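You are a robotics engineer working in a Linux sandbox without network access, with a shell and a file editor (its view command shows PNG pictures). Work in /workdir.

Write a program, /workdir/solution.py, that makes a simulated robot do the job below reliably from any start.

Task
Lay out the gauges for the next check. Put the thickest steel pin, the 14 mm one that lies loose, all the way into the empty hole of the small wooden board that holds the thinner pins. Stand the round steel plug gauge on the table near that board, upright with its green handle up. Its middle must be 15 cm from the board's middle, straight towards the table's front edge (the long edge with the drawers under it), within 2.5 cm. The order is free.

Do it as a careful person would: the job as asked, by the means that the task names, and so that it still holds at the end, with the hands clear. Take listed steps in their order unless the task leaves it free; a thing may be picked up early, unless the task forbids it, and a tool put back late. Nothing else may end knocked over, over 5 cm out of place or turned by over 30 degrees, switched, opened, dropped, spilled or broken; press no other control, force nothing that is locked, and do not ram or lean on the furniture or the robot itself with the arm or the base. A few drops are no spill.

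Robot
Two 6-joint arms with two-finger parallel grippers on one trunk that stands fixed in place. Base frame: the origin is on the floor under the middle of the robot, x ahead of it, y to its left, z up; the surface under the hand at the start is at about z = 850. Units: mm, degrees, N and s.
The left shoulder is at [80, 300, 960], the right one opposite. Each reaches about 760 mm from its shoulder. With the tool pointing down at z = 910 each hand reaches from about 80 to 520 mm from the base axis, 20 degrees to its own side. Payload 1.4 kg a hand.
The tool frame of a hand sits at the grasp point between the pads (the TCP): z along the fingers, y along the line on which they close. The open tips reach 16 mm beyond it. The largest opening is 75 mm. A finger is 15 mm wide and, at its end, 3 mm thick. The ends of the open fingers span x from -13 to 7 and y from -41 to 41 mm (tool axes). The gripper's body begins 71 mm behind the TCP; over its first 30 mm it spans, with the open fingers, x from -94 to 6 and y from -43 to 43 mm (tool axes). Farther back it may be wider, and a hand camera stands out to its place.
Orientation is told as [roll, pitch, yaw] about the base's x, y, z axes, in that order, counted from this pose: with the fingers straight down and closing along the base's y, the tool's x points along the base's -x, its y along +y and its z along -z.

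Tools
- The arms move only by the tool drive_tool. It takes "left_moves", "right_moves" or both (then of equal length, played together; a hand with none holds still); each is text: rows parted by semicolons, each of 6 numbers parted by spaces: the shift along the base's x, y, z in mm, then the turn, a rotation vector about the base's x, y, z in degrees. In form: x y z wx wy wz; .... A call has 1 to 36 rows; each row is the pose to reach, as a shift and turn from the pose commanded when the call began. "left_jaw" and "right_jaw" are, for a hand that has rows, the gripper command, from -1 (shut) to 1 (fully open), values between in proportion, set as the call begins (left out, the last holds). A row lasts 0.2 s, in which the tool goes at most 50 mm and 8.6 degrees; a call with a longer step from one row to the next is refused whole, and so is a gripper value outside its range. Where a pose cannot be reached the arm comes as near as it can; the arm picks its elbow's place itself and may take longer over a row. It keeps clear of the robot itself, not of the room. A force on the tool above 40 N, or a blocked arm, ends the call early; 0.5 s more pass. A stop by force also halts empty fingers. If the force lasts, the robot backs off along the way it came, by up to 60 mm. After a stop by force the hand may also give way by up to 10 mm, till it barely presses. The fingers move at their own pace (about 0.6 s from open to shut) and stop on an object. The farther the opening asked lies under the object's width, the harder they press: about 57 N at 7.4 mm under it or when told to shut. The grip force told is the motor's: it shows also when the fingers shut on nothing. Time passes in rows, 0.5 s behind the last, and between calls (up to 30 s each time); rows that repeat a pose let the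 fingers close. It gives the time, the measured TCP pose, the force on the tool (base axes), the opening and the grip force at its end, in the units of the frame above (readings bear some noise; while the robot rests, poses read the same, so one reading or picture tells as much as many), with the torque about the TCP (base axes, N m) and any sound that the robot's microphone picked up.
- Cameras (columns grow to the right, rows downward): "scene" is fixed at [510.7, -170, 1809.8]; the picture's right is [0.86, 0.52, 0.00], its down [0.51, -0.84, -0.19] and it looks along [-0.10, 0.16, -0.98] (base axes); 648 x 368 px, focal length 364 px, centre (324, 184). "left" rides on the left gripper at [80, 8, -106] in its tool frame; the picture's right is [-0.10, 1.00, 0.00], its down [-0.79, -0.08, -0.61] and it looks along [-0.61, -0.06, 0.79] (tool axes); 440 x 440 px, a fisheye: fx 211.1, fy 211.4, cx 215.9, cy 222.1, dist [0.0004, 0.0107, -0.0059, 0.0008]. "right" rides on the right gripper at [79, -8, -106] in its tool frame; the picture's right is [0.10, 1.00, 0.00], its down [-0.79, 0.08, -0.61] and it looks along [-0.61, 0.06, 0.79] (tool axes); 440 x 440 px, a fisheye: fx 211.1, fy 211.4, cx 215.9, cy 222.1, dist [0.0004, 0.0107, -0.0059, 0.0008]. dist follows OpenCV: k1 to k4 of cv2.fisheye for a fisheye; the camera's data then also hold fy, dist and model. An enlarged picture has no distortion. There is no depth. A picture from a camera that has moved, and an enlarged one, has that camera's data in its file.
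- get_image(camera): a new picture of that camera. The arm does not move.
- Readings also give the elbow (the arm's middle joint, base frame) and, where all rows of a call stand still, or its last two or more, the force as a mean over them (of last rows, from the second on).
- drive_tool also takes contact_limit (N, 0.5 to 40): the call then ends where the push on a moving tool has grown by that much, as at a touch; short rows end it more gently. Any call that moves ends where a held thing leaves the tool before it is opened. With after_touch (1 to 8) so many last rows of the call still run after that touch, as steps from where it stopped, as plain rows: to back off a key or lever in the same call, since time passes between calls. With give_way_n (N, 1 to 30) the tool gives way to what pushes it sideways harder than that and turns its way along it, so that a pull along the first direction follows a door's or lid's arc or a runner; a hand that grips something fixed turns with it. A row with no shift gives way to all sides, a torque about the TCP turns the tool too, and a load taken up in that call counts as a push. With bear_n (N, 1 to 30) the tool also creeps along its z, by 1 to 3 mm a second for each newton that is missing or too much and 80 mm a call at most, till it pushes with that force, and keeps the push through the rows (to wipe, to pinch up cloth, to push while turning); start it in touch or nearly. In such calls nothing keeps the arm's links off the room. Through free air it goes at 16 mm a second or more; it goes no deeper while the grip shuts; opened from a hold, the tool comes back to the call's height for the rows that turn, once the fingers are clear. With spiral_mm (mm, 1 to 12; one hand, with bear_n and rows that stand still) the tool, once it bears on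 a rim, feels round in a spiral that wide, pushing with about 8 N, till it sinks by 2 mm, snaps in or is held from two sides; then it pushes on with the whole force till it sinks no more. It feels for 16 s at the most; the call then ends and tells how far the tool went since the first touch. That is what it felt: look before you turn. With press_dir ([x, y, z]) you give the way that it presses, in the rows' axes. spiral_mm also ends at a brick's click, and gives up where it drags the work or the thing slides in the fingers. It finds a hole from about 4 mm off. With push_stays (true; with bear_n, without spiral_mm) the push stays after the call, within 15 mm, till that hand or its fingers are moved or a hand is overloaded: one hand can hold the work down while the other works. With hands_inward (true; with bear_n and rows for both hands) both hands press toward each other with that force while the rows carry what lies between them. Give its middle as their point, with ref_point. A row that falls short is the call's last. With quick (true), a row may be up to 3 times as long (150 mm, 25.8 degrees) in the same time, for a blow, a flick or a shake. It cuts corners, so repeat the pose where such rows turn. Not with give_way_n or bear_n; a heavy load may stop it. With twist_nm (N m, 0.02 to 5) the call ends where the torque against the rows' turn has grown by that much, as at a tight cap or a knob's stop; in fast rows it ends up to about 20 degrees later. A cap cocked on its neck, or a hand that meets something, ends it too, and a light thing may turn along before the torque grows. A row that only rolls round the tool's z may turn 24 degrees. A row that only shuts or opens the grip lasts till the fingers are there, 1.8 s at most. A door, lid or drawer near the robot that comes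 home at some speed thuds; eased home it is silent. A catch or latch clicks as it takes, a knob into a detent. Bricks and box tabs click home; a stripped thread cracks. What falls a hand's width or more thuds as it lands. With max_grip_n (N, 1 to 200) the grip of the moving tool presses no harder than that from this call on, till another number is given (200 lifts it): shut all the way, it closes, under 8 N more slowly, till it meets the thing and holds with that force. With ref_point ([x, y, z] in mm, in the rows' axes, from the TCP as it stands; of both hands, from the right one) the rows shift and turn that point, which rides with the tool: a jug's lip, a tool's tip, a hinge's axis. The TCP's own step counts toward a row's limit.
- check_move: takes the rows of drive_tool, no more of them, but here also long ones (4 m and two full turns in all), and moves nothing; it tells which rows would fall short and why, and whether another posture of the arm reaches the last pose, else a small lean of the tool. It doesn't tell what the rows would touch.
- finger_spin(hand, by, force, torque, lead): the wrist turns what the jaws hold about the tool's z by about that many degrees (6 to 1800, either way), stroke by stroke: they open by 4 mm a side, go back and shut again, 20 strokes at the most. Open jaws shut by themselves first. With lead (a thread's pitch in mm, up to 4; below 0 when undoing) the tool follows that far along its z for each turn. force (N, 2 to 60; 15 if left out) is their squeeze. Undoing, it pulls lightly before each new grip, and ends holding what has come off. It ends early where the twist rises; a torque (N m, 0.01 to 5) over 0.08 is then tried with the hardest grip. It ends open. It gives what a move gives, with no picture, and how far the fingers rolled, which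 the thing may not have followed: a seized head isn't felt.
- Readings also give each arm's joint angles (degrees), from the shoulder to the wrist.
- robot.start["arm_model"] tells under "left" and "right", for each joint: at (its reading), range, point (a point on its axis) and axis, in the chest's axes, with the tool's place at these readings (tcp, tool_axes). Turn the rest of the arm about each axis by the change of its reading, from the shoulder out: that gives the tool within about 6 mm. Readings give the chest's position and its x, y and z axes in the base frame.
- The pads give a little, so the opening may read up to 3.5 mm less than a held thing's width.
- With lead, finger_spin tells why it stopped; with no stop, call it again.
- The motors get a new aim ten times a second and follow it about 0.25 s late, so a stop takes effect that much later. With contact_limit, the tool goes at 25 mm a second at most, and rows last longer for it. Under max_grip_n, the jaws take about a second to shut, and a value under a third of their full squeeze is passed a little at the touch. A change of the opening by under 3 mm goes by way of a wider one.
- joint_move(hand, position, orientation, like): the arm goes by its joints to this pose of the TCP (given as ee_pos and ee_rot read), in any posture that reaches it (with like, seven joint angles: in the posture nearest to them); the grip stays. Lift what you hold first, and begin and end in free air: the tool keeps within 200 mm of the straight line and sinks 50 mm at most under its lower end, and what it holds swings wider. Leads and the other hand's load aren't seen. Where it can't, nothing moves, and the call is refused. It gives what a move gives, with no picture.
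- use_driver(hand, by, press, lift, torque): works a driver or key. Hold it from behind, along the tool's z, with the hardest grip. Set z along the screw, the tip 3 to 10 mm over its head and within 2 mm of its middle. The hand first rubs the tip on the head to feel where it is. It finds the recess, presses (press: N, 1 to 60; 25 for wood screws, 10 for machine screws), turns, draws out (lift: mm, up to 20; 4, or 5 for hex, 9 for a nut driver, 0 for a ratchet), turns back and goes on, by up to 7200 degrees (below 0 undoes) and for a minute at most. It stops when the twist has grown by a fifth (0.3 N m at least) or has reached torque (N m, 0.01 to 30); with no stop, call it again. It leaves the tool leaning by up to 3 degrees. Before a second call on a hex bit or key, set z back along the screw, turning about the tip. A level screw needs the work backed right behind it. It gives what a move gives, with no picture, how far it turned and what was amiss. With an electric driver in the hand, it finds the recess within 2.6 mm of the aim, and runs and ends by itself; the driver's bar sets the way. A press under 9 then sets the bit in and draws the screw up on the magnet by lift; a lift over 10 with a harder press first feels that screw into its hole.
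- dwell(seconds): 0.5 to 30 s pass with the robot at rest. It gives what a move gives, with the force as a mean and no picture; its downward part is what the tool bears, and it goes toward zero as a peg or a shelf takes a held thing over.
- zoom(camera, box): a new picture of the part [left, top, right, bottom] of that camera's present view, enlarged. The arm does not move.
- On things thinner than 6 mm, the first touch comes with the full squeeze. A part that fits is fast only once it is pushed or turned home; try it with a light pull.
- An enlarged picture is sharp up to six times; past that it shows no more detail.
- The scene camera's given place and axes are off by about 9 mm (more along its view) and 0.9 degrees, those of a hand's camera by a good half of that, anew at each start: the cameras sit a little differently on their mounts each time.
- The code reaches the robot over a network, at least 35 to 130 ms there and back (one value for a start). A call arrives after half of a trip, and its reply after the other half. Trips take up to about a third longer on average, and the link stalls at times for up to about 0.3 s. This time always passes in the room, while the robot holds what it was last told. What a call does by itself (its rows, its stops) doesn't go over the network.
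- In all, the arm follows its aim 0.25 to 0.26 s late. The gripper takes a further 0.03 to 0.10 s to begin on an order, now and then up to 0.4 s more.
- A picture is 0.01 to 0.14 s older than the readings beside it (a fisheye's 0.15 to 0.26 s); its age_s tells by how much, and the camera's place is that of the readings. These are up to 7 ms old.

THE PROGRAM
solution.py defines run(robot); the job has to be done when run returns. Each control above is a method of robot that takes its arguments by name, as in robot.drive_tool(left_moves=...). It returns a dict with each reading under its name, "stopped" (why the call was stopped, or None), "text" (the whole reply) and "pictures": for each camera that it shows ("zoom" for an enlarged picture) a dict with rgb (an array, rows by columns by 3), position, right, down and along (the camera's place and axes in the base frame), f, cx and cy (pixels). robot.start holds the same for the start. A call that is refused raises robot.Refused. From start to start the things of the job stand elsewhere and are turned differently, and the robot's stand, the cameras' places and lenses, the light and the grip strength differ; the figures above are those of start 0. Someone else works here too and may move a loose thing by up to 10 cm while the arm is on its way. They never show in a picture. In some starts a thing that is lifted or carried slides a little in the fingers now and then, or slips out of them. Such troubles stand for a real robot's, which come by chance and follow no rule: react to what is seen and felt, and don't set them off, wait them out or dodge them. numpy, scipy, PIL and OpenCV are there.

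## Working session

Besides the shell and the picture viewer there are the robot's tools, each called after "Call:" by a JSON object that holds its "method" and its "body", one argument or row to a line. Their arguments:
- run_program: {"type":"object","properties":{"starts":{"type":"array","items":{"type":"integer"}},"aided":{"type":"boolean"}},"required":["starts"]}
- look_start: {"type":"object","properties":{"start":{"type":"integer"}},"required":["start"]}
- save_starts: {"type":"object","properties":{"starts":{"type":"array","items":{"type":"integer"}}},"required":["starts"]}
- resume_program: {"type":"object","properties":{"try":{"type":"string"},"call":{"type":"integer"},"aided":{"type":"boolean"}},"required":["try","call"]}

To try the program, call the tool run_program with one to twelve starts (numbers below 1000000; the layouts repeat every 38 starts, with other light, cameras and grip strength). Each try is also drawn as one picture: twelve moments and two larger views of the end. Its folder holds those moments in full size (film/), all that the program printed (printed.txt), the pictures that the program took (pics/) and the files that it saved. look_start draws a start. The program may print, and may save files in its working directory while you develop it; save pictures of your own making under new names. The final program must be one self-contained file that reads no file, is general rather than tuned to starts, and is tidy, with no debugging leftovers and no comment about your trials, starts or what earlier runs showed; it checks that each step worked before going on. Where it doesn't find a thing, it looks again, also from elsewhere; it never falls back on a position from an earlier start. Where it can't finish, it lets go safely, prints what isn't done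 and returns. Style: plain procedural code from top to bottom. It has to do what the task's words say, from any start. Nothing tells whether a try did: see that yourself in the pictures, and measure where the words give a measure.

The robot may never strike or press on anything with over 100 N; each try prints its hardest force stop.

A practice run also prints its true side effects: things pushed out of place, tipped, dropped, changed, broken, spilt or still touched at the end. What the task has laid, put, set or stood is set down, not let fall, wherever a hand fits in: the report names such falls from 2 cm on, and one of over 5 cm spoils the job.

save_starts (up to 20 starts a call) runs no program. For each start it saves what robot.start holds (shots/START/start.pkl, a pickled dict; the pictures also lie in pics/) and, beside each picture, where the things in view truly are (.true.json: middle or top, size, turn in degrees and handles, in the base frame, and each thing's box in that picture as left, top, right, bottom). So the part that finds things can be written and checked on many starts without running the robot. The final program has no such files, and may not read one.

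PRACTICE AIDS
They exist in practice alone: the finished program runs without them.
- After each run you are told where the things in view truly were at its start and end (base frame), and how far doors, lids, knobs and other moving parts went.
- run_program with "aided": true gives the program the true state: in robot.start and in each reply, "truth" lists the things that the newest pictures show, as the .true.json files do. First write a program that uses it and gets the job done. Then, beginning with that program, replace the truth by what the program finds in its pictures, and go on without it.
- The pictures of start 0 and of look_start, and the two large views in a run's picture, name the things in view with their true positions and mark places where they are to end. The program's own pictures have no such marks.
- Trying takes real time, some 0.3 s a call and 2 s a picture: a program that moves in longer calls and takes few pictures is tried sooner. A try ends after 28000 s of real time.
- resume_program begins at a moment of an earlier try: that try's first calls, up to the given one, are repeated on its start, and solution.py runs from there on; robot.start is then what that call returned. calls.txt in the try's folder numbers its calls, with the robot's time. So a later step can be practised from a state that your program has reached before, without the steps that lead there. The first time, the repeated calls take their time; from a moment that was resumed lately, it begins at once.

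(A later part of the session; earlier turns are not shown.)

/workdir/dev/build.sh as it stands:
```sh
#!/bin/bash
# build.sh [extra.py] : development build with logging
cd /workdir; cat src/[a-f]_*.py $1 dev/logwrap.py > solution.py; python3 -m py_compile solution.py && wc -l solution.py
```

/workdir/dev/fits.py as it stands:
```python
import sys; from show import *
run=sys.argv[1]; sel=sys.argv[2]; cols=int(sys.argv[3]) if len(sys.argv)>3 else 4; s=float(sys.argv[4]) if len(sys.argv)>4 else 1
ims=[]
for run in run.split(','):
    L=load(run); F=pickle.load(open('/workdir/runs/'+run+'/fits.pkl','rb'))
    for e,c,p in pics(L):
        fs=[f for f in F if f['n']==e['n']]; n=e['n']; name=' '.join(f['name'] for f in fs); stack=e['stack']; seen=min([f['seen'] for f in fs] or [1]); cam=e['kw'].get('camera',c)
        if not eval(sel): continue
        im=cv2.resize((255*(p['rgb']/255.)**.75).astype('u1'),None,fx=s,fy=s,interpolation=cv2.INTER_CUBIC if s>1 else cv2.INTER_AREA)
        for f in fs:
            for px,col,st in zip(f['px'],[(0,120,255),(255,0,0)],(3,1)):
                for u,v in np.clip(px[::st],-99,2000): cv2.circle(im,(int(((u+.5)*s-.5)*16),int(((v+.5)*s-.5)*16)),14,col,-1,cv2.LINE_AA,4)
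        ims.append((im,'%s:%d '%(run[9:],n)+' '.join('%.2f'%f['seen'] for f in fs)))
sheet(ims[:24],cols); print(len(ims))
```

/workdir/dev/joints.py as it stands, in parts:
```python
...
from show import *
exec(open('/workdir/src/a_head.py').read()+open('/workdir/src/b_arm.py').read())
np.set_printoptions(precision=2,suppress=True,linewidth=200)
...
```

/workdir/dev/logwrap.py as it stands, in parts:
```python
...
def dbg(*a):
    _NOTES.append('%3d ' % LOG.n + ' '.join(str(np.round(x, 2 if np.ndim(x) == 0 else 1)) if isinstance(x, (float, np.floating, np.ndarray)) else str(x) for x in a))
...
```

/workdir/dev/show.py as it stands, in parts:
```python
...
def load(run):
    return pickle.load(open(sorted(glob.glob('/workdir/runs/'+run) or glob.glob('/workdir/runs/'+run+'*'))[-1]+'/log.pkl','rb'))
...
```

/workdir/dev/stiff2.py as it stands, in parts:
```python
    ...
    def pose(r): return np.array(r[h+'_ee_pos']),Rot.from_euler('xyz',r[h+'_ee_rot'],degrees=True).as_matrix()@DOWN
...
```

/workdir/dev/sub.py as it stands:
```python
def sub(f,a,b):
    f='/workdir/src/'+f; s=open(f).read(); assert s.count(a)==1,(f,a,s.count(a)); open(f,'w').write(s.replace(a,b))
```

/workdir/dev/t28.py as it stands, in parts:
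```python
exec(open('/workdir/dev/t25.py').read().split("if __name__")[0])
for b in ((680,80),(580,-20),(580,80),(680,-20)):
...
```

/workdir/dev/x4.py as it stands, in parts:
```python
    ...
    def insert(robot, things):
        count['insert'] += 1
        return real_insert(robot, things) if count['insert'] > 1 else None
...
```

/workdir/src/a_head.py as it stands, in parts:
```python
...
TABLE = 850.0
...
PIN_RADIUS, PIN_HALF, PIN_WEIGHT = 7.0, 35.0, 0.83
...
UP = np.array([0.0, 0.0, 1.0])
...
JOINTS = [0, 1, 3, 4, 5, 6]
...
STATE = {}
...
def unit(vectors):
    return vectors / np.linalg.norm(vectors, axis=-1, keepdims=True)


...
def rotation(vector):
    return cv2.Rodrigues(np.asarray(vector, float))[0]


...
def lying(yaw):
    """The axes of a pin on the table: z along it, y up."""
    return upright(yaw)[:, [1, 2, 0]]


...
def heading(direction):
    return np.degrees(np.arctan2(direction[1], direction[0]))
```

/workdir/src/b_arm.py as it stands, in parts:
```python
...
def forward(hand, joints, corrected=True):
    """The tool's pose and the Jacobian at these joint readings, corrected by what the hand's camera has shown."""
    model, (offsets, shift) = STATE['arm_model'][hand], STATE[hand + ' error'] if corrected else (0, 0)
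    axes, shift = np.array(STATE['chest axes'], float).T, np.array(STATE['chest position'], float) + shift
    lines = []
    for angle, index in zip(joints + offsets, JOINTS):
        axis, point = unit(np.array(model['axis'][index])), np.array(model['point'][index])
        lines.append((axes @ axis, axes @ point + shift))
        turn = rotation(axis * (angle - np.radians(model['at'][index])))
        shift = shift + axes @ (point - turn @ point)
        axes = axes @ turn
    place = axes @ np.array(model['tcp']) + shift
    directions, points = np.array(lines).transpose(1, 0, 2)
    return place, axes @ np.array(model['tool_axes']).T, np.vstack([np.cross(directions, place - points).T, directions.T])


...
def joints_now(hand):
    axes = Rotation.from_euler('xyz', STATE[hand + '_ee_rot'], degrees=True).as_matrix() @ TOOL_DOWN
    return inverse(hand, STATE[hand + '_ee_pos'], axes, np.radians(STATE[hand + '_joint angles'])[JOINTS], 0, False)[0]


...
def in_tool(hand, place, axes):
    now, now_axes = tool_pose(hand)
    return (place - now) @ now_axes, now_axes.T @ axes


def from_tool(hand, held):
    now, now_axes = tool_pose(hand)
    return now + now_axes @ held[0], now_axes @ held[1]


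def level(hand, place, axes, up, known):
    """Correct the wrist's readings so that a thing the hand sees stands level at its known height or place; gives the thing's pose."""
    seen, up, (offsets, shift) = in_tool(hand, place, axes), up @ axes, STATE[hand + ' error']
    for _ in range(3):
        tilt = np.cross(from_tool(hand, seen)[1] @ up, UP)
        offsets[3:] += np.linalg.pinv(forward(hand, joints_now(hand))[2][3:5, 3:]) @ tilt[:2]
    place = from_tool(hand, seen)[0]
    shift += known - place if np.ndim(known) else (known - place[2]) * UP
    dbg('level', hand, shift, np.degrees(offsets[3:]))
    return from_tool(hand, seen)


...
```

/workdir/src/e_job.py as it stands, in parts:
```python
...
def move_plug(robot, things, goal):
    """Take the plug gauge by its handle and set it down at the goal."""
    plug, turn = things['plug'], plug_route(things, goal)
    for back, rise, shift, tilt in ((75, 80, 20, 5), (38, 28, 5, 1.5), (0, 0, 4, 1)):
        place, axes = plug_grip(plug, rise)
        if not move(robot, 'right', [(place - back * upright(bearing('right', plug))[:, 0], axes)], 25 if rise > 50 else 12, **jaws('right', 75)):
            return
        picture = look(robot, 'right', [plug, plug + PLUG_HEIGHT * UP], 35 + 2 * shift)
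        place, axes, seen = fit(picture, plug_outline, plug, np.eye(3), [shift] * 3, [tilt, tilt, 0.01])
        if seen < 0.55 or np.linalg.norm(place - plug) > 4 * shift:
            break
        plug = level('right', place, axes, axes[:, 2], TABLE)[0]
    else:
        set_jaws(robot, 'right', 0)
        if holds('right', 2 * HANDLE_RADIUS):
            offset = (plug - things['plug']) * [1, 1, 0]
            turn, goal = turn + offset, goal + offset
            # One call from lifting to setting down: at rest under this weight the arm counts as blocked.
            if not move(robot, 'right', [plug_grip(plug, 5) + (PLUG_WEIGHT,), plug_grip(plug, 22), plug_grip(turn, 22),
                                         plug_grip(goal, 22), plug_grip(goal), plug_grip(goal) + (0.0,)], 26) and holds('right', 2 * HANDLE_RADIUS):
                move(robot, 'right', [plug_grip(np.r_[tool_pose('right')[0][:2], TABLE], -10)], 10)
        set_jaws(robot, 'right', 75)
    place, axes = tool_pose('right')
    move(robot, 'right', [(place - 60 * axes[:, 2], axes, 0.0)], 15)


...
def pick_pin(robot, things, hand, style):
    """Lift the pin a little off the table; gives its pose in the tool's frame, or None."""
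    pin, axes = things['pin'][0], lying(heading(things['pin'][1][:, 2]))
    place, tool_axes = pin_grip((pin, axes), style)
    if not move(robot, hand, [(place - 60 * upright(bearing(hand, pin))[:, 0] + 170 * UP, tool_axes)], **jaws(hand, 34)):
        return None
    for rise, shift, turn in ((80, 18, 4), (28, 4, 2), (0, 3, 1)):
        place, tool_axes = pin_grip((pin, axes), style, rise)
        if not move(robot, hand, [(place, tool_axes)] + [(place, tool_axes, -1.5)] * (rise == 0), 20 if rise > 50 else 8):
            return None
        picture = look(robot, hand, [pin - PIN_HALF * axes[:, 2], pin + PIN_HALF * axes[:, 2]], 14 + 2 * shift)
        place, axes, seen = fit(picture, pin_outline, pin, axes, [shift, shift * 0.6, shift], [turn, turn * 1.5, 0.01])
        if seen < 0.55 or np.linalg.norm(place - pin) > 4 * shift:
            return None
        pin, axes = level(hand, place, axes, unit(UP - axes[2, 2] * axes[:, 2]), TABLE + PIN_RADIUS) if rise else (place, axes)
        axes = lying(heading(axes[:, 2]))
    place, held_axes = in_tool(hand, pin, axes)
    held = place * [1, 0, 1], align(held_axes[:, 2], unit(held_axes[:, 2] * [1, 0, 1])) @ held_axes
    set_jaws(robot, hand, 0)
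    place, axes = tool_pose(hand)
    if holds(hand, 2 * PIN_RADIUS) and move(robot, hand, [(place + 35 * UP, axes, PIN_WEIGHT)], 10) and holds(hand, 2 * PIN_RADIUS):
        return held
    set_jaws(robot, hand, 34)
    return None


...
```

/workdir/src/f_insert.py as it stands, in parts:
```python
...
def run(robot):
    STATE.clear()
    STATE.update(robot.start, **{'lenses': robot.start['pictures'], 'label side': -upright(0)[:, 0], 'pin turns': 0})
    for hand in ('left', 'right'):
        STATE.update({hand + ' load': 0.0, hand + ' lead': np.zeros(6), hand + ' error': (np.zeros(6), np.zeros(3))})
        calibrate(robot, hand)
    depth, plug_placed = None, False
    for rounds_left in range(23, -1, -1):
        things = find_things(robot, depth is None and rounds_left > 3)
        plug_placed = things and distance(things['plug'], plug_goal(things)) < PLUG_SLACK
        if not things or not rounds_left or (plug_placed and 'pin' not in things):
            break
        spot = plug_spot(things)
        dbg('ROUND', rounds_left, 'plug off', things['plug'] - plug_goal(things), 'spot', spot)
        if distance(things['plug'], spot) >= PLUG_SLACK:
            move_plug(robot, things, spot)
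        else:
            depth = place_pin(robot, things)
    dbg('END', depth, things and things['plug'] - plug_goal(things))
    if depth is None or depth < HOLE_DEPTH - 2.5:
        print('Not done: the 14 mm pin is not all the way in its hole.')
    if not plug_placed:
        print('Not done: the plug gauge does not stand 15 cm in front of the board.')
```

```bash
cd /workdir; cat dev/show.py | head -40; cat > dev/t31.py <<'E'
import glob,pickle,numpy as np,collections
from scipy.spatial.transform import Rotation as R
np.set_printoptions(precision=1,suppress=True,linewidth=200)
TD=np.diag([-1.,1,-1])
rows=[]
for d in sorted(glob.glob('/workdir/runs/02[6-9]_*')):
    try: F=pickle.load(open(d+'/fits.pkl','rb')); L=pickle.load(open(d+'/log.pkl','rb'))
    except Exception: continue
    by={e['n']:e for e in L}
    for f in F:
        if f['caller']=='pick_pin' and f['shift'][0]==4 and f['seen']>0.8:
            e=by[f['n']]; hand=e['kw']['camera']; p=e['r']['pictures']['zoom']; r=by[f['n']-1]['r']
            t=[t for t in e['r'].get('truth') or [] if t['name']=='pin gauge' and t['size'][0]==14]
            if not t: continue
            # picture as read (raw) and as used
            Au=np.array([f['view'][k] for k in('right','down','along')]).T; Ar=np.array([p[k] for k in('right','down','along')]).T
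            inc=(f['best'][0]-f['view']['position'])@Au; ax=f['best'][1][:,2]@Au
            raw=np.array(p['position'])+Ar@inc; rax=Ar@ax
            print(d[14:],f['n'],hand,'raw-true',raw-np.array(t[0]['centre']),'used-true',f['best'][0]-np.array(t[0]['centre']),'raw tilt %.1f'%np.degrees(np.arcsin(rax[2])),'axis',rax)
E
python3 dev/t31.py
```

```text
import sys,pickle,cv2,numpy as np,glob
def load(run):
    return pickle.load(open(sorted(glob.glob('/workdir/runs/'+run) or glob.glob('/workdir/runs/'+run+'*'))[-1]+'/log.pkl','rb'))
def pics(L):
    for e in L:
        for c,p in e['r']['pictures'].items():
            p=dict(p); p['rgb']=cv2.imdecode(p['rgb'],1)[...,::-1].copy(); yield e,c,p
def sheet(ims,cols,out='/workdir/pics/a.png',scale=1):
    w=max(i.shape[1] for i,_ in ims); h=max(i.shape[0] for i,_ in ims)
    W=np.zeros((h*((len(ims)+cols-1)//cols),w*cols,3),np.uint8)
    for k,(i,t) in enumerate(ims):
        y,x=k//cols*h,k%cols*w; W[y:y+i.shape[0],x:x+i.shape[1]]=i
        cv2.putText(W,t,(x+3,y+14),0,.5,(255,255,0),1,cv2.LINE_AA)
    if scale!=1: W=cv2.resize(W,None,fx=scale,fy=scale,interpolation=cv2.INTER_AREA)
    cv2.imwrite(out,W[...,::-1])
if __name__=='__main__':
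    L=load(sys.argv[1]); cols=int(sys.argv[2]); sel=sys.argv[3]
    ims=[(p['rgb'],'%d %s'%(e['n'],e['kw'].get('camera',c))) for e,c,p in pics(L) if eval(sel,dict(n=e['n'],cam=e['kw'].get('camera',c),name=e['name'],tag=e['tag'],stack=e['stack']))]
    sheet(ims,cols,scale=float(sys.argv[4]) if len(sys.argv)>4 else 1); print(len(ims))
026_start1045 44 left raw-true [-0.5  6.1 -3.9] used-true [ 5.3 -0.8 -1.8] raw tilt -0.2 axis [ 1.   0.1 -0. ]
026_start1060 46 left raw-true [ 1.6 -1.6  3.7] used-true [ 1.  -1.  -0.6] raw tilt 1.1 axis [ 1. -0.  0.]
027_start11 77 left raw-true [-1.5 -1.9  8.9] used-true [-0.9 -8.   0.2] raw tilt -1.5 axis [-1. -0. -0.]
027_start34 38 left raw-true [ 1.6  0.2 -1.4] used-true [ 0.1 -1.1  0.3] raw tilt -1.2 axis [-1.  0. -0.]
027_start7 107 left raw-true [-2.3 -3.8 -0.1] used-true [ 3.6 -1.6 -0.2] raw tilt -0.1 axis [-1. -0. -0.]
027_start7 126 left raw-true [-2.4 -3.9 -0.3] used-true [ 3.7 -1.8 -0.1] raw tilt 0.1 axis [-1. -0.  0.]
028_start0 51 left raw-true [ 0.3 -1.5  5.7] used-true [ 8.8  8.1 -0.4] raw tilt -2.6 axis [ 1.  0. -0.]
028_start0 70 left raw-true [ 0.4 -1.2  5.7] used-true [10.1  9.  -0.9] raw tilt -2.6 axis [ 1.   0.1 -0. ]
028_start0 89 left raw-true [ 1.1 -2.1  5.8] used-true [11.5  8.  -1.3] raw tilt -2.7 axis [ 1.   0.1 -0. ]
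028_start0 140 left raw-true [-1.3  4.1  3.1] used-true [26.1 -0.3 -0.7] raw tilt -5.2 axis [ 0.9 -0.5 -0.1]
028_start11 56 left raw-true [-1.6 -0.1  9.9] used-true [-3.3 -6.4 -0.5] raw tilt 1.9 axis [1. 0. 0.]
028_start11 104 left raw-true [-1.6  0.1  9.8] used-true [-5.6 -6.  -0.1] raw tilt 2.0 axis [ 1. -0.  0.]
028_start11 130 left raw-true [1.4 2.  9.9] used-true [-5.8 -1.8 -0.3] raw tilt 2.3 axis [ 0.9 -0.4  0. ]
028_start11 156 left raw-true [ 1.8  2.1 10.2] used-true [-6.9 -1.1  0.7] raw tilt 2.5 axis [ 0.9 -0.4  0. ]
028_start11 182 left raw-true [1.8 2.4 9.8] used-true [-5.3 -1.6  0. ] raw tilt 2.4 axis [ 0.9 -0.4  0. ]
028_start11 208 left raw-true [1.6 2.  9.8] used-true [-5.7 -1.8 -0.2] raw tilt 2.4 axis [ 0.9 -0.4  0. ]
028_start11 234 left raw-true [1.1 1.4 9.5] used-true [-6.5 -2.   0.1] raw tilt 2.4 axis [ 0.9 -0.4  0. ]
028_start11 260 left raw-true [1.7 1.5 9.3] used-true [-5.9 -2.2  0. ] raw tilt 2.4 axis [ 0.9 -0.4  0. ]
028_start11 286 left raw-true [1.2 2.1 9.9] used-true [-7.1 -1.4  0.4] raw tilt 2.3 axis [ 0.9 -0.4  0. ]
028_start11 312 left raw-true [1.8 2.2 9.9] used-true [-6.9 -1.2  0.6] raw tilt 2.5 axis [ 0.9 -0.4  0. ]
028_start11 338 left raw-true [1.9 1.9 9.5] used-true [-5.5 -2.1 -0. ] raw tilt 2.3 axis [ 0.9 -0.4  0. ]
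028_start11 364 left raw-true [1.1 1.7 9.8] used-true [-6.2 -2.1 -0.1] raw tilt 2.4 axis [ 0.9 -0.4  0. ]
028_start11 390 left raw-true [1.3 1.7 9.5] used-true [-6.1 -2.5 -0.1] raw tilt 2.4 axis [ 0.9 -0.4  0. ]
028_start11 416 left raw-true [2.  1.3 9.6] used-true [-5.7 -2.2 -0. ] raw tilt 2.4 axis [ 0.9 -0.4  0. ]
028_start11 442 left raw-true [1.7 2.2 9.5] used-true [-5.5 -1.8 -0.4] raw tilt 2.3 axis [ 0.9 -0.4  0. ]
028_start11 468 left raw-true [1.5 2.3 9.7] used-true [-6.  -1.7  0. ] raw tilt 2.4 axis [ 0.9 -0.4  0. ]
028_start11 494 left raw-true [1.1 1.5 9.5] used-true [-6.  -2.7  0. ] raw tilt 2.3 axis [ 0.9 -0.4  0. ]
028_start11 520 left raw-true [1.9 2.4 9.5] used-true [-5.3 -2.   0. ] raw tilt 2.4 axis [ 0.9 -0.4  0. ]
028_start20 59 left raw-true [ 3.7  6.5 -8.6] used-true [4.1 2.  0.2] raw tilt -0.3 axis [ 1.  0. -0.]
028_start20 105 left raw-true [ 4.   5.6 -9.5] used-true [3.9 0.9 0.3] raw tilt -0.2 axis [ 1.  -0.1 -0. ]
028_start20 132 left raw-true [ 2.7  4.6 -9.7] used-true [24.4 -9.1 -1.1] raw tilt -7.5 axis [ 0.9 -0.4 -0.1]
028_start20 159 left raw-true [ 1.8  6.2 -7.9] used-true [ 30.3 -10.3  -4.5] raw tilt -9.4 axis [ 0.9 -0.4 -0.2]
028_start20 190 left raw-true [ 1.2  6.5 -2.8] used-true [ 32.5 -11.1  -1.9] raw tilt -5.9 axis [ 0.9 -0.4 -0.1]
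028_start34 38 left raw-true [ 0.6 -1.8 -0.9] used-true [ 0.3 -3.   0.6] raw tilt 1.2 axis [ 1. -0.  0.]
028_start7 37 left raw-true [-2.7 -4.2 -0.6] used-true [ 3.2 -1.9 -0.3] raw tilt 0.3 axis [1. 0. 0.]
028_start7 85 left raw-true [-5.7 -4.8  0.6] used-true [ 14.9 -10.6  -1.2] raw tilt -4.6 axis [ 0.9 -0.4 -0.1]
029_start11 48 left raw-true [-1.6 -0.3  9.6] used-true [-5.  -5.3 -0.9] raw tilt 1.9 axis [1. 0. 0.]
029_start11 97 left raw-true [0.2 1.5 9.8] used-true [-7.1 -4.9 -0.2] raw tilt 2.3 axis [ 1.  -0.1  0. ]
029_start20 73 left raw-true [ 3.8  6.3 -8.8] used-true [3.7 1.6 0.4] raw tilt -0.1 axis [ 1.  0. -0.]
029_start20 93 left raw-true [ 3.7  6.3 -9.7] used-true [3.1 1.9 0.4] raw tilt 0.3 axis [1. 0. 0.]
029_start20 139 left raw-true [  4.1   5.3 -10.4] used-true [3.5 0.4 0.3] raw tilt -0.2 axis [ 1.  -0.1 -0. ]
029_start20 163 left raw-true [ 3.9  4.9 -9.7] used-true [ 5.2 -0.6  0.5] raw tilt -0.6 axis [ 1.  -0.2 -0. ]
029_start20 183 left raw-true [ 3.4  5.9 -9.5] used-true [5.8 0.4 0.4] raw tilt -0.6 axis [ 1.  -0.1 -0. ]
029_start20 204 left raw-true [ 5.8 -2.4 -8. ] used-true [ 2.  -2.2  0.6] raw tilt 0.3 axis [-0.5  0.9  0. ]
029_start20 250 left raw-true [ 3.7  3.9 -8. ] used-true [4.8 0.5 0.7] raw tilt 0.9 axis [-0.9  0.4  0. ]
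029_start20 291 left raw-true [ 3.8  3.6 -8.1] used-true [ 8.  -0.9  0.5] raw tilt 1.0 axis [-0.9  0.4  0. ]
029_start25 101 left raw-true [-0.   4.  -3.9] used-true [3.4 0.  1.1] raw tilt -0.8 axis [ 1. -0. -0.]
029_start25 125 left raw-true [ 4.6  4.3 -2.7] used-true [6.  0.1 0.5] raw tilt -0.8 axis [-0.7  0.8 -0. ]
029_start25 149 left raw-true [ 5.1  4.3 -3.2] used-true [4.  2.7 0.3] raw tilt -1.1 axis [-0.7  0.8 -0. ]
029_start3 57 left raw-true [-4.3  1.5 -2.5] used-true [22.   5.   0.1] raw tilt -5.2 axis [ 1.   0.  -0.1]
029_start3 109 left raw-true [ 0.7 12.7 -2.8] used-true [26.4  1.7 -1.6] raw tilt -5.0 axis [ 0.9 -0.5 -0.1]
029_start3 129 left raw-true [ 1.2 13.6 -0.5] used-true [45.4 -6.7 -3.5] raw tilt -9.8 axis [ 0.9 -0.5 -0.2]
029_start3 168 left raw-true [-2.3 16.5  2.7] used-true [50.4 -7.4 -7.1] raw tilt -12.5 axis [ 0.8 -0.5 -0.2]
```

```bash
cd /workdir; cp -r src src_v5; cat dev/sub.py; cat > /tmp/e.py <<'E'
import sys; sys.path.insert(0,'/workdir/dev')
from sub import sub
sub('b_arm.py','''    model, (offsets, shift) = STATE['arm_model'][hand], STATE[hand + ' error'] if corrected else (0, 0)
    axes, shift = np.array(STATE['chest axes'], float).T, np.array(STATE['chest position'], float) + shift
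    lines = []
    for angle, index in zip(joints + offsets, JOINTS):
''','''    model, (offsets, shift) = STATE['arm_model'][hand], STATE[hand + ' error'] * corrected
    axes, shift = np.array(STATE['chest axes'], float).T, np.array(STATE['chest position'], float) + shift
    lines = []
    for angle, index in zip(joints, JOINTS):
''')
sub('b_arm.py','''    return place, axes @ np.array(model['tool_axes']).T, np.vstack([np.cross(directions, place - points).T, directions.T])
''','''    axes = rotation(offsets @ directions[3:]) @ axes @ np.array(model['tool_axes']).T
    return place, axes, np.vstack([np.cross(directions, place - points).T, directions.T])
''')
sub('b_arm.py','''    """Correct the wrist's readings so that a thing the hand sees stands level at its known height or place; gives the thing's pose."""
    seen, up, (offsets, shift) = in_tool(hand, place, axes), up @ axes, STATE[hand + ' error']
    for _ in range(3):
        tilt = np.cross(from_tool(hand, seen)[1] @ up, UP)
        offsets[3:] += np.linalg.pinv(forward(hand, joints_now(hand))[2][3:5, 3:]) @ tilt[:2]
    place = from_tool(hand, seen)[0]
    shift += known - place if np.ndim(known) else (known - place[2]) * UP
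    dbg('level', hand, shift, np.degrees(offsets[3:]))
    return from_tool(hand, seen)
''','''    """Correct the hand's readings so that a thing it sees stands level at its known height or place.

    The correction is a turn about each wrist axis and a shift. Gives the thing's pose, or None if the correction is
    too large to believe, in which case it is dropped.
    """
    seen, up, (offsets, shift) = in_tool(hand, place, axes), up @ axes, STATE[hand + ' error']
    for _ in range(3):
        tilt = np.cross(from_tool(hand, seen)[1] @ up, UP)
        offsets += np.linalg.pinv(forward(hand, joints_now(hand))[2][3:5, 3:]) @ tilt[:2]
    place = from_tool(hand, seen)[0]
    shift += known - place if np.ndim(known) else (known - place[2]) * UP
    dbg('level', hand, shift, np.degrees(offsets))
    if abs(shift[2]) > 28 or np.linalg.norm(offsets) > np.radians(18):
        dbg('STOPPED', 'implausible level')
        STATE[hand + ' error'] = np.zeros((2, 3))
        return None
    return from_tool(hand, seen)
''')
sub('f_insert.py',"hand + ' error': (np.zeros(6), np.zeros(3))})","hand + ' error': np.zeros((2, 3))})")
sub('e_job.py','''        if seen < 0.55 or np.linalg.norm(place - plug) > 4 * shift:
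            break
        plug = level('right', place, axes, axes[:, 2], TABLE)[0]
''','''        found = seen > 0.55 and np.linalg.norm(place - plug) < 4 * shift and level('right', place, axes, axes[:, 2], TABLE)
        if not found:
            break
        plug = found[0]
''')
sub('e_job.py','''        if seen < 0.55 or np.linalg.norm(place - pin) > 4 * shift:
            return None
        pin, axes = level(hand, place, axes, unit(UP - axes[2, 2] * axes[:, 2]), TABLE + PIN_RADIUS) if rise else (place, axes)
        axes = lying(heading(axes[:, 2]))
''','''        found = seen > 0.55 and np.linalg.norm(place - pin) < 4 * shift and (place, axes)
        if found and rise:
            found = level(hand, place, axes, unit(UP - axes[2, 2] * axes[:, 2]), TABLE + PIN_RADIUS)
        if not found:
            return None
        pin, axes = found[0], lying(heading(found[1][:, 2]))
''')
E
python3 /tmp/e.py; grep -n "' error'" src/*.py dev/*.py | cut -c1-170; cat dev/x6.py; grep -h "level" runs/02[5-7]*/notes.txt | awk '{print}' | python3 -c "
import sys,re,numpy as np
z=[];a=[]
for l in sys.stdin:
    g=re.findall(r'\[(.*?)\]',l)
    if len(g)==2: z.append(float(g[0].split()[2])); a.append(np.linalg.norm(np.array(g[1].split(),float)))
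print(len(z),np.percentile(z,[0,1,10,50,90,99,100]),np.percentile(a,[50,90,99,100]))"
```

```text
def sub(f,a,b):
    f='/workdir/src/'+f; s=open(f).read(); assert s.count(a)==1,(f,a,s.count(a)); open(f,'w').write(s.replace(a,b))
src/b_arm.py:10:    model, (offsets, shift) = STATE['arm_model'][hand], STATE[hand + ' error'] * corrected
src/b_arm.py:69:    seen, up, (offsets, shift) = in_tool(hand, place, axes), up @ axes, STATE[hand + ' error']
src/b_arm.py:78:        STATE[hand + ' error'] = np.zeros((2, 3))
src/f_insert.py:144:        STATE.update({hand + ' load': 0.0, hand + ' lead': np.zeros(6), hand + ' error': np.zeros((2, 3))})
dev/solution_025.py:86:    (place, axes), (shift, turn) = read_pose(hand), STATE[hand + ' error']
dev/solution_025.py:91:    shift, turn = STATE[hand + ' error']
dev/solution_025.py:101:    STATE[hand + ' error'] = read_axes.T @ (now + shift - read), read_axes.T @ turn @ now_axes
dev/solution_025.py:158:    levers = jacobian[2] + np.cross(jacobian[3:].T, axes @ STATE[hand + ' error'][0])[:, 2]
dev/solution_025.py:925:        STATE.update({hand + ' load': 0.0, hand + ' lead': np.zeros(6), hand + ' error': (np.zeros(3), np.eye(3))})
dev/t16.py:5:for h in('left','right'): STATE[h+' error']=(np.zeros(3),np.eye(3))
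dev/t18.py:5:for h in('left','right'): STATE[h+' error']=(np.zeros(3),np.eye(3))
dev/t20.py:5:for h in('left','right'): STATE[h+' error']=(np.zeros(3),np.eye(3))
dev/t21.py:6:for h in('left','right'): STATE[h+' error']=(np.zeros(3),np.eye(3))
dev/t25.py:6:for h in('left','right'): STATE[h+' error']=(np.zeros(6),np.zeros(3))
dev/t8.py:7:    for h in('left','right'): STATE[h+' error']=(np.zeros(3),np.eye(3))
dev/t9.py:5:for h in('left','right'): STATE[h+' error']=(np.zeros(3),np.eye(3))

def experiment(robot):
    g = globals(); real = towards_label; done = []
    def wrong(picture, pin):
        if not done: done.append(1); STATE['label side'] = -STATE['label side']
        return real(picture, pin)
    g.update(towards_label=wrong)
    _main(robot)
_main = run
59 [-1.4   -1.342 -0.84   1.7    6.32   7.784  7.9  ] [ 3.4423829  10.85868053 11.24959182 11.30575075]
```

```bash
cd /workdir; sed -i "s/(np.zeros(6),np.zeros(3))/np.zeros((2,3))/" dev/t25.py; dev/build.sh dev/x6.py
```

```text
1090 solution.py
```

Call:
{"method": "run_program", "body": {
  "starts": [3,20,0],
  "aided": true
}}

```text
start 3: the program ran to its end; ended at 245 s after 140 calls; force stops 0; side effects: none; picture: runs/030_start3/film.png
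truly, at the start (base frame, mm): pin gauge middle [435.0, 200.0, 857.0], turned -90.0 degrees; 14 mm hole top [630.0, 16.0, 858.0], turned -90.0 degrees; plug gauge middle [540.0, -11.0, 912.0], turned 6.0 degrees; loading table top [690.0, 321.0, 850.0], turned -90.0 degrees; tool holder middle [380.0, -455.0, 937.0], turned -90.0 degrees; tool holder rack middle [485.0, -455.0, 881.0], turned 0.0 degrees; tool holder middle [520.0, -455.0, 945.0], turned -90.0 degrees; tool holder middle [590.0, -455.0, 949.0], turned -90.0 degrees; pin gauge middle [630.0, 144.0, 893.0], turned -90.0 degrees; pin gauge middle [630.0, 112.0, 893.0], turned -90.0 degrees; pin gauge middle [630.0, 80.0, 893.0], turned -90.0 degrees; pin gauge block middle [630.0, 80.0, 865.0], turned -90.0 degrees; pin gauge middle [630.0, 48.0, 893.0], turned -90.0 degrees; right table drawer middle [482.0, -10.0, 726.0], slid to 0.0 (shut 0.0, open 320.0); left table drawer middle [482.0, 640.0, 726.0], slid to 0.0 (shut 0.0, open 320.0); bronze sleeve middle [825.0, -300.0, 877.0], turned -70.0 degrees
truly, at the end (base frame, mm): pin gauge middle [626.0, 15.0, 893.0], turned 110.0 degrees; 14 mm hole top [626.0, 15.0, 858.0], turned -91.0 degrees; plug gauge middle [472.0, 78.0, 912.0], turned 17.0 degrees; loading table top [690.0, 321.0, 850.0], turned -90.0 degrees; tool holder middle [380.0, -455.0, 937.0], turned -90.0 degrees; tool holder middle [520.0, -455.0, 945.0], turned -90.0 degrees; tool holder rack middle [485.0, -455.0, 881.0], turned 0.0 degrees; tool holder middle [590.0, -455.0, 949.0], turned -90.0 degrees
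truly, parts that move: right table drawer slides from 0 (shut) to 320 (open) mm: 0 at the start, 0 to 0 on the way, 0 at the end; left table drawer slides from 0 (shut) to 320 (open) mm: 0 at the start, 0 to 0 on the way, 0 at the end

start 20: the program ran to its end; ended at 268 s after 163 calls; force stops 0; side effects: none; picture: runs/030_start20/film.png
truly, at the start (base frame, mm): pin gauge middle [385.0, 100.0, 857.0], turned -90.0 degrees; 14 mm hole top [580.0, -84.0, 858.0], turned -90.0 degrees; plug gauge middle [404.0, -199.0, 912.0], turned 47.0 degrees; loading table top [640.0, 221.0, 850.0], turned -90.0 degrees; right table drawer middle [432.0, -110.0, 726.0], slid to 0.0 (shut 0.0, open 320.0); tool holder rack middle [435.0, -555.0, 881.0], turned 0.0 degrees; tool holder middle [330.0, -555.0, 937.0], turned -90.0 degrees; tool holder middle [470.0, -555.0, 945.0], turned -90.0 degrees; left table drawer middle [432.0, 540.0, 726.0], slid to 0.0 (shut 0.0, open 320.0); tool holder middle [540.0, -555.0, 949.0], turned -90.0 degrees; pin gauge middle [580.0, -52.0, 893.0], turned -90.0 degrees; pin gauge middle [580.0, 44.0, 893.0], turned -90.0 degrees; pin gauge middle [580.0, -20.0, 893.0], turned -90.0 degrees; pin gauge block middle [580.0, -20.0, 865.0], turned -90.0 degrees; pin gauge middle [580.0, 12.0, 893.0], turned -90.0 degrees; bronze sleeve middle [780.0, -310.0, 877.0], turned -90.0 degrees
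truly, at the end (base frame, mm): pin gauge middle [575.0, -86.0, 893.0], turned 110.0 degrees; 14 mm hole top [575.0, -86.0, 858.0], turned -92.0 degrees; plug gauge middle [433.0, -17.0, 912.0], turned 59.0 degrees; loading table top [640.0, 221.0, 850.0], turned -90.0 degrees; tool holder middle [330.0, -555.0, 937.0], turned -90.0 degrees; tool holder middle [470.0, -555.0, 945.0], turned -90.0 degrees; tool holder rack middle [435.0, -555.0, 881.0], turned 0.0 degrees; tool holder middle [540.0, -555.0, 949.0], turned -90.0 degrees; left table drawer middle [432.0, 540.0, 726.0], slid to 0.0 (shut 0.0, open 320.0)
truly, parts that move: right table drawer slides from 0 (shut) to 320 (open) mm: 0 at the start, 0 to 0 on the way, 0 at the end; left table drawer slides from 0 (shut) to 320 (open) mm: 0 at the start, 0 to 0 on the way, 0 at the end

start 0: the program ran to its end; ended at 272 s after 165 calls; force stops 0; side effects: none; picture: runs/030_start0/film.png
truly, at the start (base frame, mm): pin gauge middle [435.0, 150.0, 857.0], turned -90.0 degrees; 14 mm hole top [630.0, -34.0, 858.0], turned -90.0 degrees; plug gauge middle [583.0, -250.0, 912.0], turned 21.0 degrees; loading table top [690.0, 271.0, 850.0], turned -90.0 degrees; tool holder middle [380.0, -505.0, 937.0], turned -90.0 degrees; tool holder rack middle [485.0, -505.0, 881.0], turned 0.0 degrees; tool holder middle [520.0, -505.0, 945.0], turned -90.0 degrees; tool holder middle [590.0, -505.0, 949.0], turned -90.0 degrees; right table drawer middle [482.0, -60.0, 726.0], slid to 0.0 (shut 0.0, open 320.0); pin gauge middle [630.0, 94.0, 893.0], turned -90.0 degrees; pin gauge middle [630.0, 62.0, 893.0], turned -90.0 degrees; left table drawer middle [482.0, 590.0, 726.0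], slid to 0.0 (shut 0.0, open 320.0); pin gauge middle [630.0, 30.0, 893.0], turned -90.0 degrees; pin gauge block middle [630.0, 30.0, 865.0], turned -90.0 degrees; pin gauge middle [630.0, -2.0, 893.0], turned -90.0 degrees; bronze sleeve middle [825.0, -350.0, 877.0], turned -70.0 degrees
truly, at the end (base frame, mm): pin gauge middle [626.0, -35.0, 893.0], turned 106.0 degrees; 14 mm hole top [626.0, -34.0, 858.0], turned -92.0 degrees; plug gauge middle [477.0, 35.0, 912.0], turned 62.0 degrees; loading table top [690.0, 271.0, 850.0], turned -90.0 degrees; tool holder middle [380.0, -505.0, 937.0], turned -90.0 degrees; tool holder middle [520.0, -505.0, 945.0], turned -90.0 degrees; tool holder rack middle [485.0, -505.0, 881.0], turned 0.0 degrees; tool holder middle [590.0, -505.0, 949.0], turned -90.0 degrees
truly, parts that move: right table drawer slides from 0 (shut) to 320 (open) mm: 0 at the start, 0 to 0 on the way, 0 at the end; left table drawer slides from 0 (shut) to 320 (open) mm: 0 at the start, 0 to 0 on the way, 0 at the end; cycle start button slides from 0 (shut) to 4 (open) mm: -0 at the start, -0 to -0 on the way, -0 at the end
```

```bash
cd /workdir; python3 dev/digest.py "030*"; python3 dev/t31.py | tail -0; sed -i 's/02\[6-9\]/030/' dev/t31.py; python3 dev/t31.py; grep -h level runs/030*/notes.txt | cut -c1-80 | tr '\n' ';' | cut -c1-3000
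```

```text
== 030_start0 calibra: 91-94 confirm:board_and_hole 80-91 confirm:plug 4-93 confirm:pin 95-99 move_pl:plug 72-79 pick_pi:pin 79-97 hand_ov:pin_top 73-86 see_pin:pin 71-81 see_boa:board_and_hole 79-79 see_pin:pin_top 75-86 see_boa:board 68-68
    L0.01 R12[ 102 -281  1] !!23 STOPPED stopped in row 17 (right hand): the held thing left the tool; the commanded pose is L-0.0 R32[ 82 -233  1] L-0.01 R51[-3 4  2] grip('left',(1,1,8,0)) o42 o26 o2 Ldown 0.48 !!84 LAY right [428.4 -83.9 866.6] L-0.59 R96[-3 4  2] grip('left',(1,1,30,0)) o51 o23 o4 o5 o4 o2 Ldown 0.03 t-36,-12,81 t4,-3,9 t4,-0,-1 t-4,0,-3 t-6,0,-9 t-4,1,-22 t-1,-0,-23 END 22.62 [-0.9  5.2  2.8] held [26.6 -0.1 12.4] TILT 0
== 030_start3 calibra: 86-91 confirm:board_and_hole 87-98 confirm:plug 5-84 confirm:pin 95-99 move_pl:plug 77-81 pick_pi:pin 74-91 hand_ov:pin_top 73-98 see_pin:pin 69-80 see_boa:board_and_hole 86-91 see_pin:pin_top 82-83 see_boa:board 90-90
    L0.06 R11[ 60 -89 -0] L0.05 R30[-8 -0 -1] grip('left',(1,1,8,0)) o42 o23 o4 o1 Ldown 0.34 !!66 LAY right [391.2 -72.9 866.6] L-0.64 R80[-8 -0 -0] grip('left',(1,1,22,0)) o46 o25 o2 Ldown 0.02 t-72,3,77 t4,9,18 t4,-1,-0 t-4,1,-3 t-6,1,-14 t-5,1,-21 t-2,-0,-22 END 22.02 [-6.1  0.5 -0.8] held [21.8 -0.7 10. ] TILT 0
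== 030_start20 calibra: 95-96 confirm:board_and_hole 26-83 confirm:plug 0-77 confirm:pin 95-96 move_pl:plug 78-84 pick_pi:pin 77-95 hand_ov:pin_top 74-94 see_pin:pin 69-79 see_boa:board_and_hole 86-88 see_pin:pin_top 77-90 see_boa:board 76-76
    L-0.02 R12[ -32 -180  3] !!23 STOPPED stopped in row 14 (right hand): the held thing left the tool; the commanded pose is L-0.0 R31[ -32 -170  2] L0.0 R51[-0 4 2] grip('left',(1,1,8,0)) o50 o26 o2 Ldown 0.25 !!84 LAY right [365.2 139.  866.6] L-0.58 R98[-0 4 2] grip('left',(1,1,8,0)) o50 o25 o4 o1 Ldown 0.02 t-39,3,78 t1,2,9 t4,-1,-0 t-4,1,-3 t-8,1,-15 t-6,1,-23 t-2,-0,-22 END 22.18 [2.1 6.3 2.7] held [23.1 -0.7 10.8] TILT 0
030_start0 58 left raw-true [ 0.5 -1.5  5.5] used-true [ 3.6  7.6 -0. ] raw tilt -2.5 axis [ 1.  0. -0.]
030_start0 103 left raw-true [-1.   4.9  3.8] used-true [10.8  9.3  2.7] raw tilt -2.6 axis [ 0.9 -0.5 -0. ]
030_start20 58 left raw-true [ 3.5  6.3 -9. ] used-true [2.4 1.9 0.4] raw tilt -0.2 axis [ 1.  0. -0.]
030_start20 105 left raw-true [ 4.3  5.3 -9.9] used-true [2.7 1.2 0.1] raw tilt -0.2 axis [ 1.  -0.1 -0. ]
030_start3 37 left raw-true [-3.9  1.4 -3. ] used-true [2.4 5.1 1.7] raw tilt -5.0 axis [ 1.   0.  -0.1]
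030_start3 87 left raw-true [ 1.  14.1 -3.1] used-true [10.9 12.7 -0. ] raw tilt -5.2 axis [ 0.9 -0.5 -0.1]
 15 level right [0.  0.  6.6] [-1.9 -0.4  0.4]; 18 level right [0.  0.  7.5] [-1.8 -0.6  0.7]; 21 level right [0.  0.  5.6] [-1.6 -0.6  0.8]; 35 level right [0.  0.  6.7] [-1.5 -0.4  0.4]; 38 level right [0.  0.  6.2] [-1.5 -0.2  0.3]; 41 level right [0.  0.  5.5] [-1.8 -0.2  0.2]; 55 level left [0.  0.  0.6] [-1.7  0.8 -0. ]; 58 level left [0.  0.  0.4] [-2.3  1.  -0. ];100 level left [0.  0.  2.8] [-5.9  2.1 -0.2];103 level left [0.  0.  1.6] [-2.4  1.1 -0.1];142 level right [0.  0.  4.2] [-2.2 -0.2  0.2];147 level right [0.  0.  4.2] [-2.  -0.1  0. ];160 level right [0.  0.  4.7] [-2.  -0.1  0.1]; 15 level right [ 0.   0.  -3.9] [ 1.6  1.2 -1.5]; 18 level right [ 0.  0. -5.] [ 1.5  1.1 -1.5]; 21 level right [ 0.   0.  -5.1] [ 1.2  1.2 -1.5]; 34 level right [ 0.   0.  -4.4] [ 1.6  1.  -1.3]; 37 level right [ 0.   0.  -5.1] [ 1.3  1.  -1.3]; 40 level right [ 0.   0.  -5.3] [ 1.1  1.  -1.3]; 55 level left [0.  0.  0.3] [-0.2  0.1  0. ]; 58 level left [ 0.  0. -0.] [-0.1  0.   0. ];102 level left [0.  0.  1.2] [-0.5  0.2  0. ];105 level left [0.  0.  1.3] [-0.2  0.1  0. ];138 level right [ 0.   0.  -7.7] [ 0.9  0.8 -0.6];143 level right [ 0.   0.  -7.7] [ 1.3  0.8 -0.5];156 level right [ 0.   0.  -7.1] [ 1.4  0.9 -0.9]; 14 level right [0.  0.  1.2] [-1.5 -1.6  2. ]; 17 level right [0.  0.  3.8] [-0.8 -1.6  2. ]; 20 level right [0.  0.  3.1] [-0.7 -1.7  2.1]; 34 level left [0. 0. 3.] [-4.4  1.5 -0. ]; 37 level left [0.  0.  1.2] [-4.7  1.6 -0. ]; 84 level left [ 0.   0.  -0.5] [-8.3  3.3 -0. ]; 87 level left [0.  0.  0.9] [-4.7  2.2 -0. ];117 level right [0.  0.  2.9] [-1.6 -2.2  3.7];122 level right [0.  0.  2.5] [-1.3 -2.2  3.7];135 level right [0.  0.  2.8] [-1.3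 -1.9  3. ];
```

```bash
cd /workdir/dev; python3 fits.py 030_start3,029_start3 "(run[2]=='0' and n in (84,87,90)) or (run[2]=='9' and n in (109,126,129,132,168))" 4 1.1
```

```text
8
```

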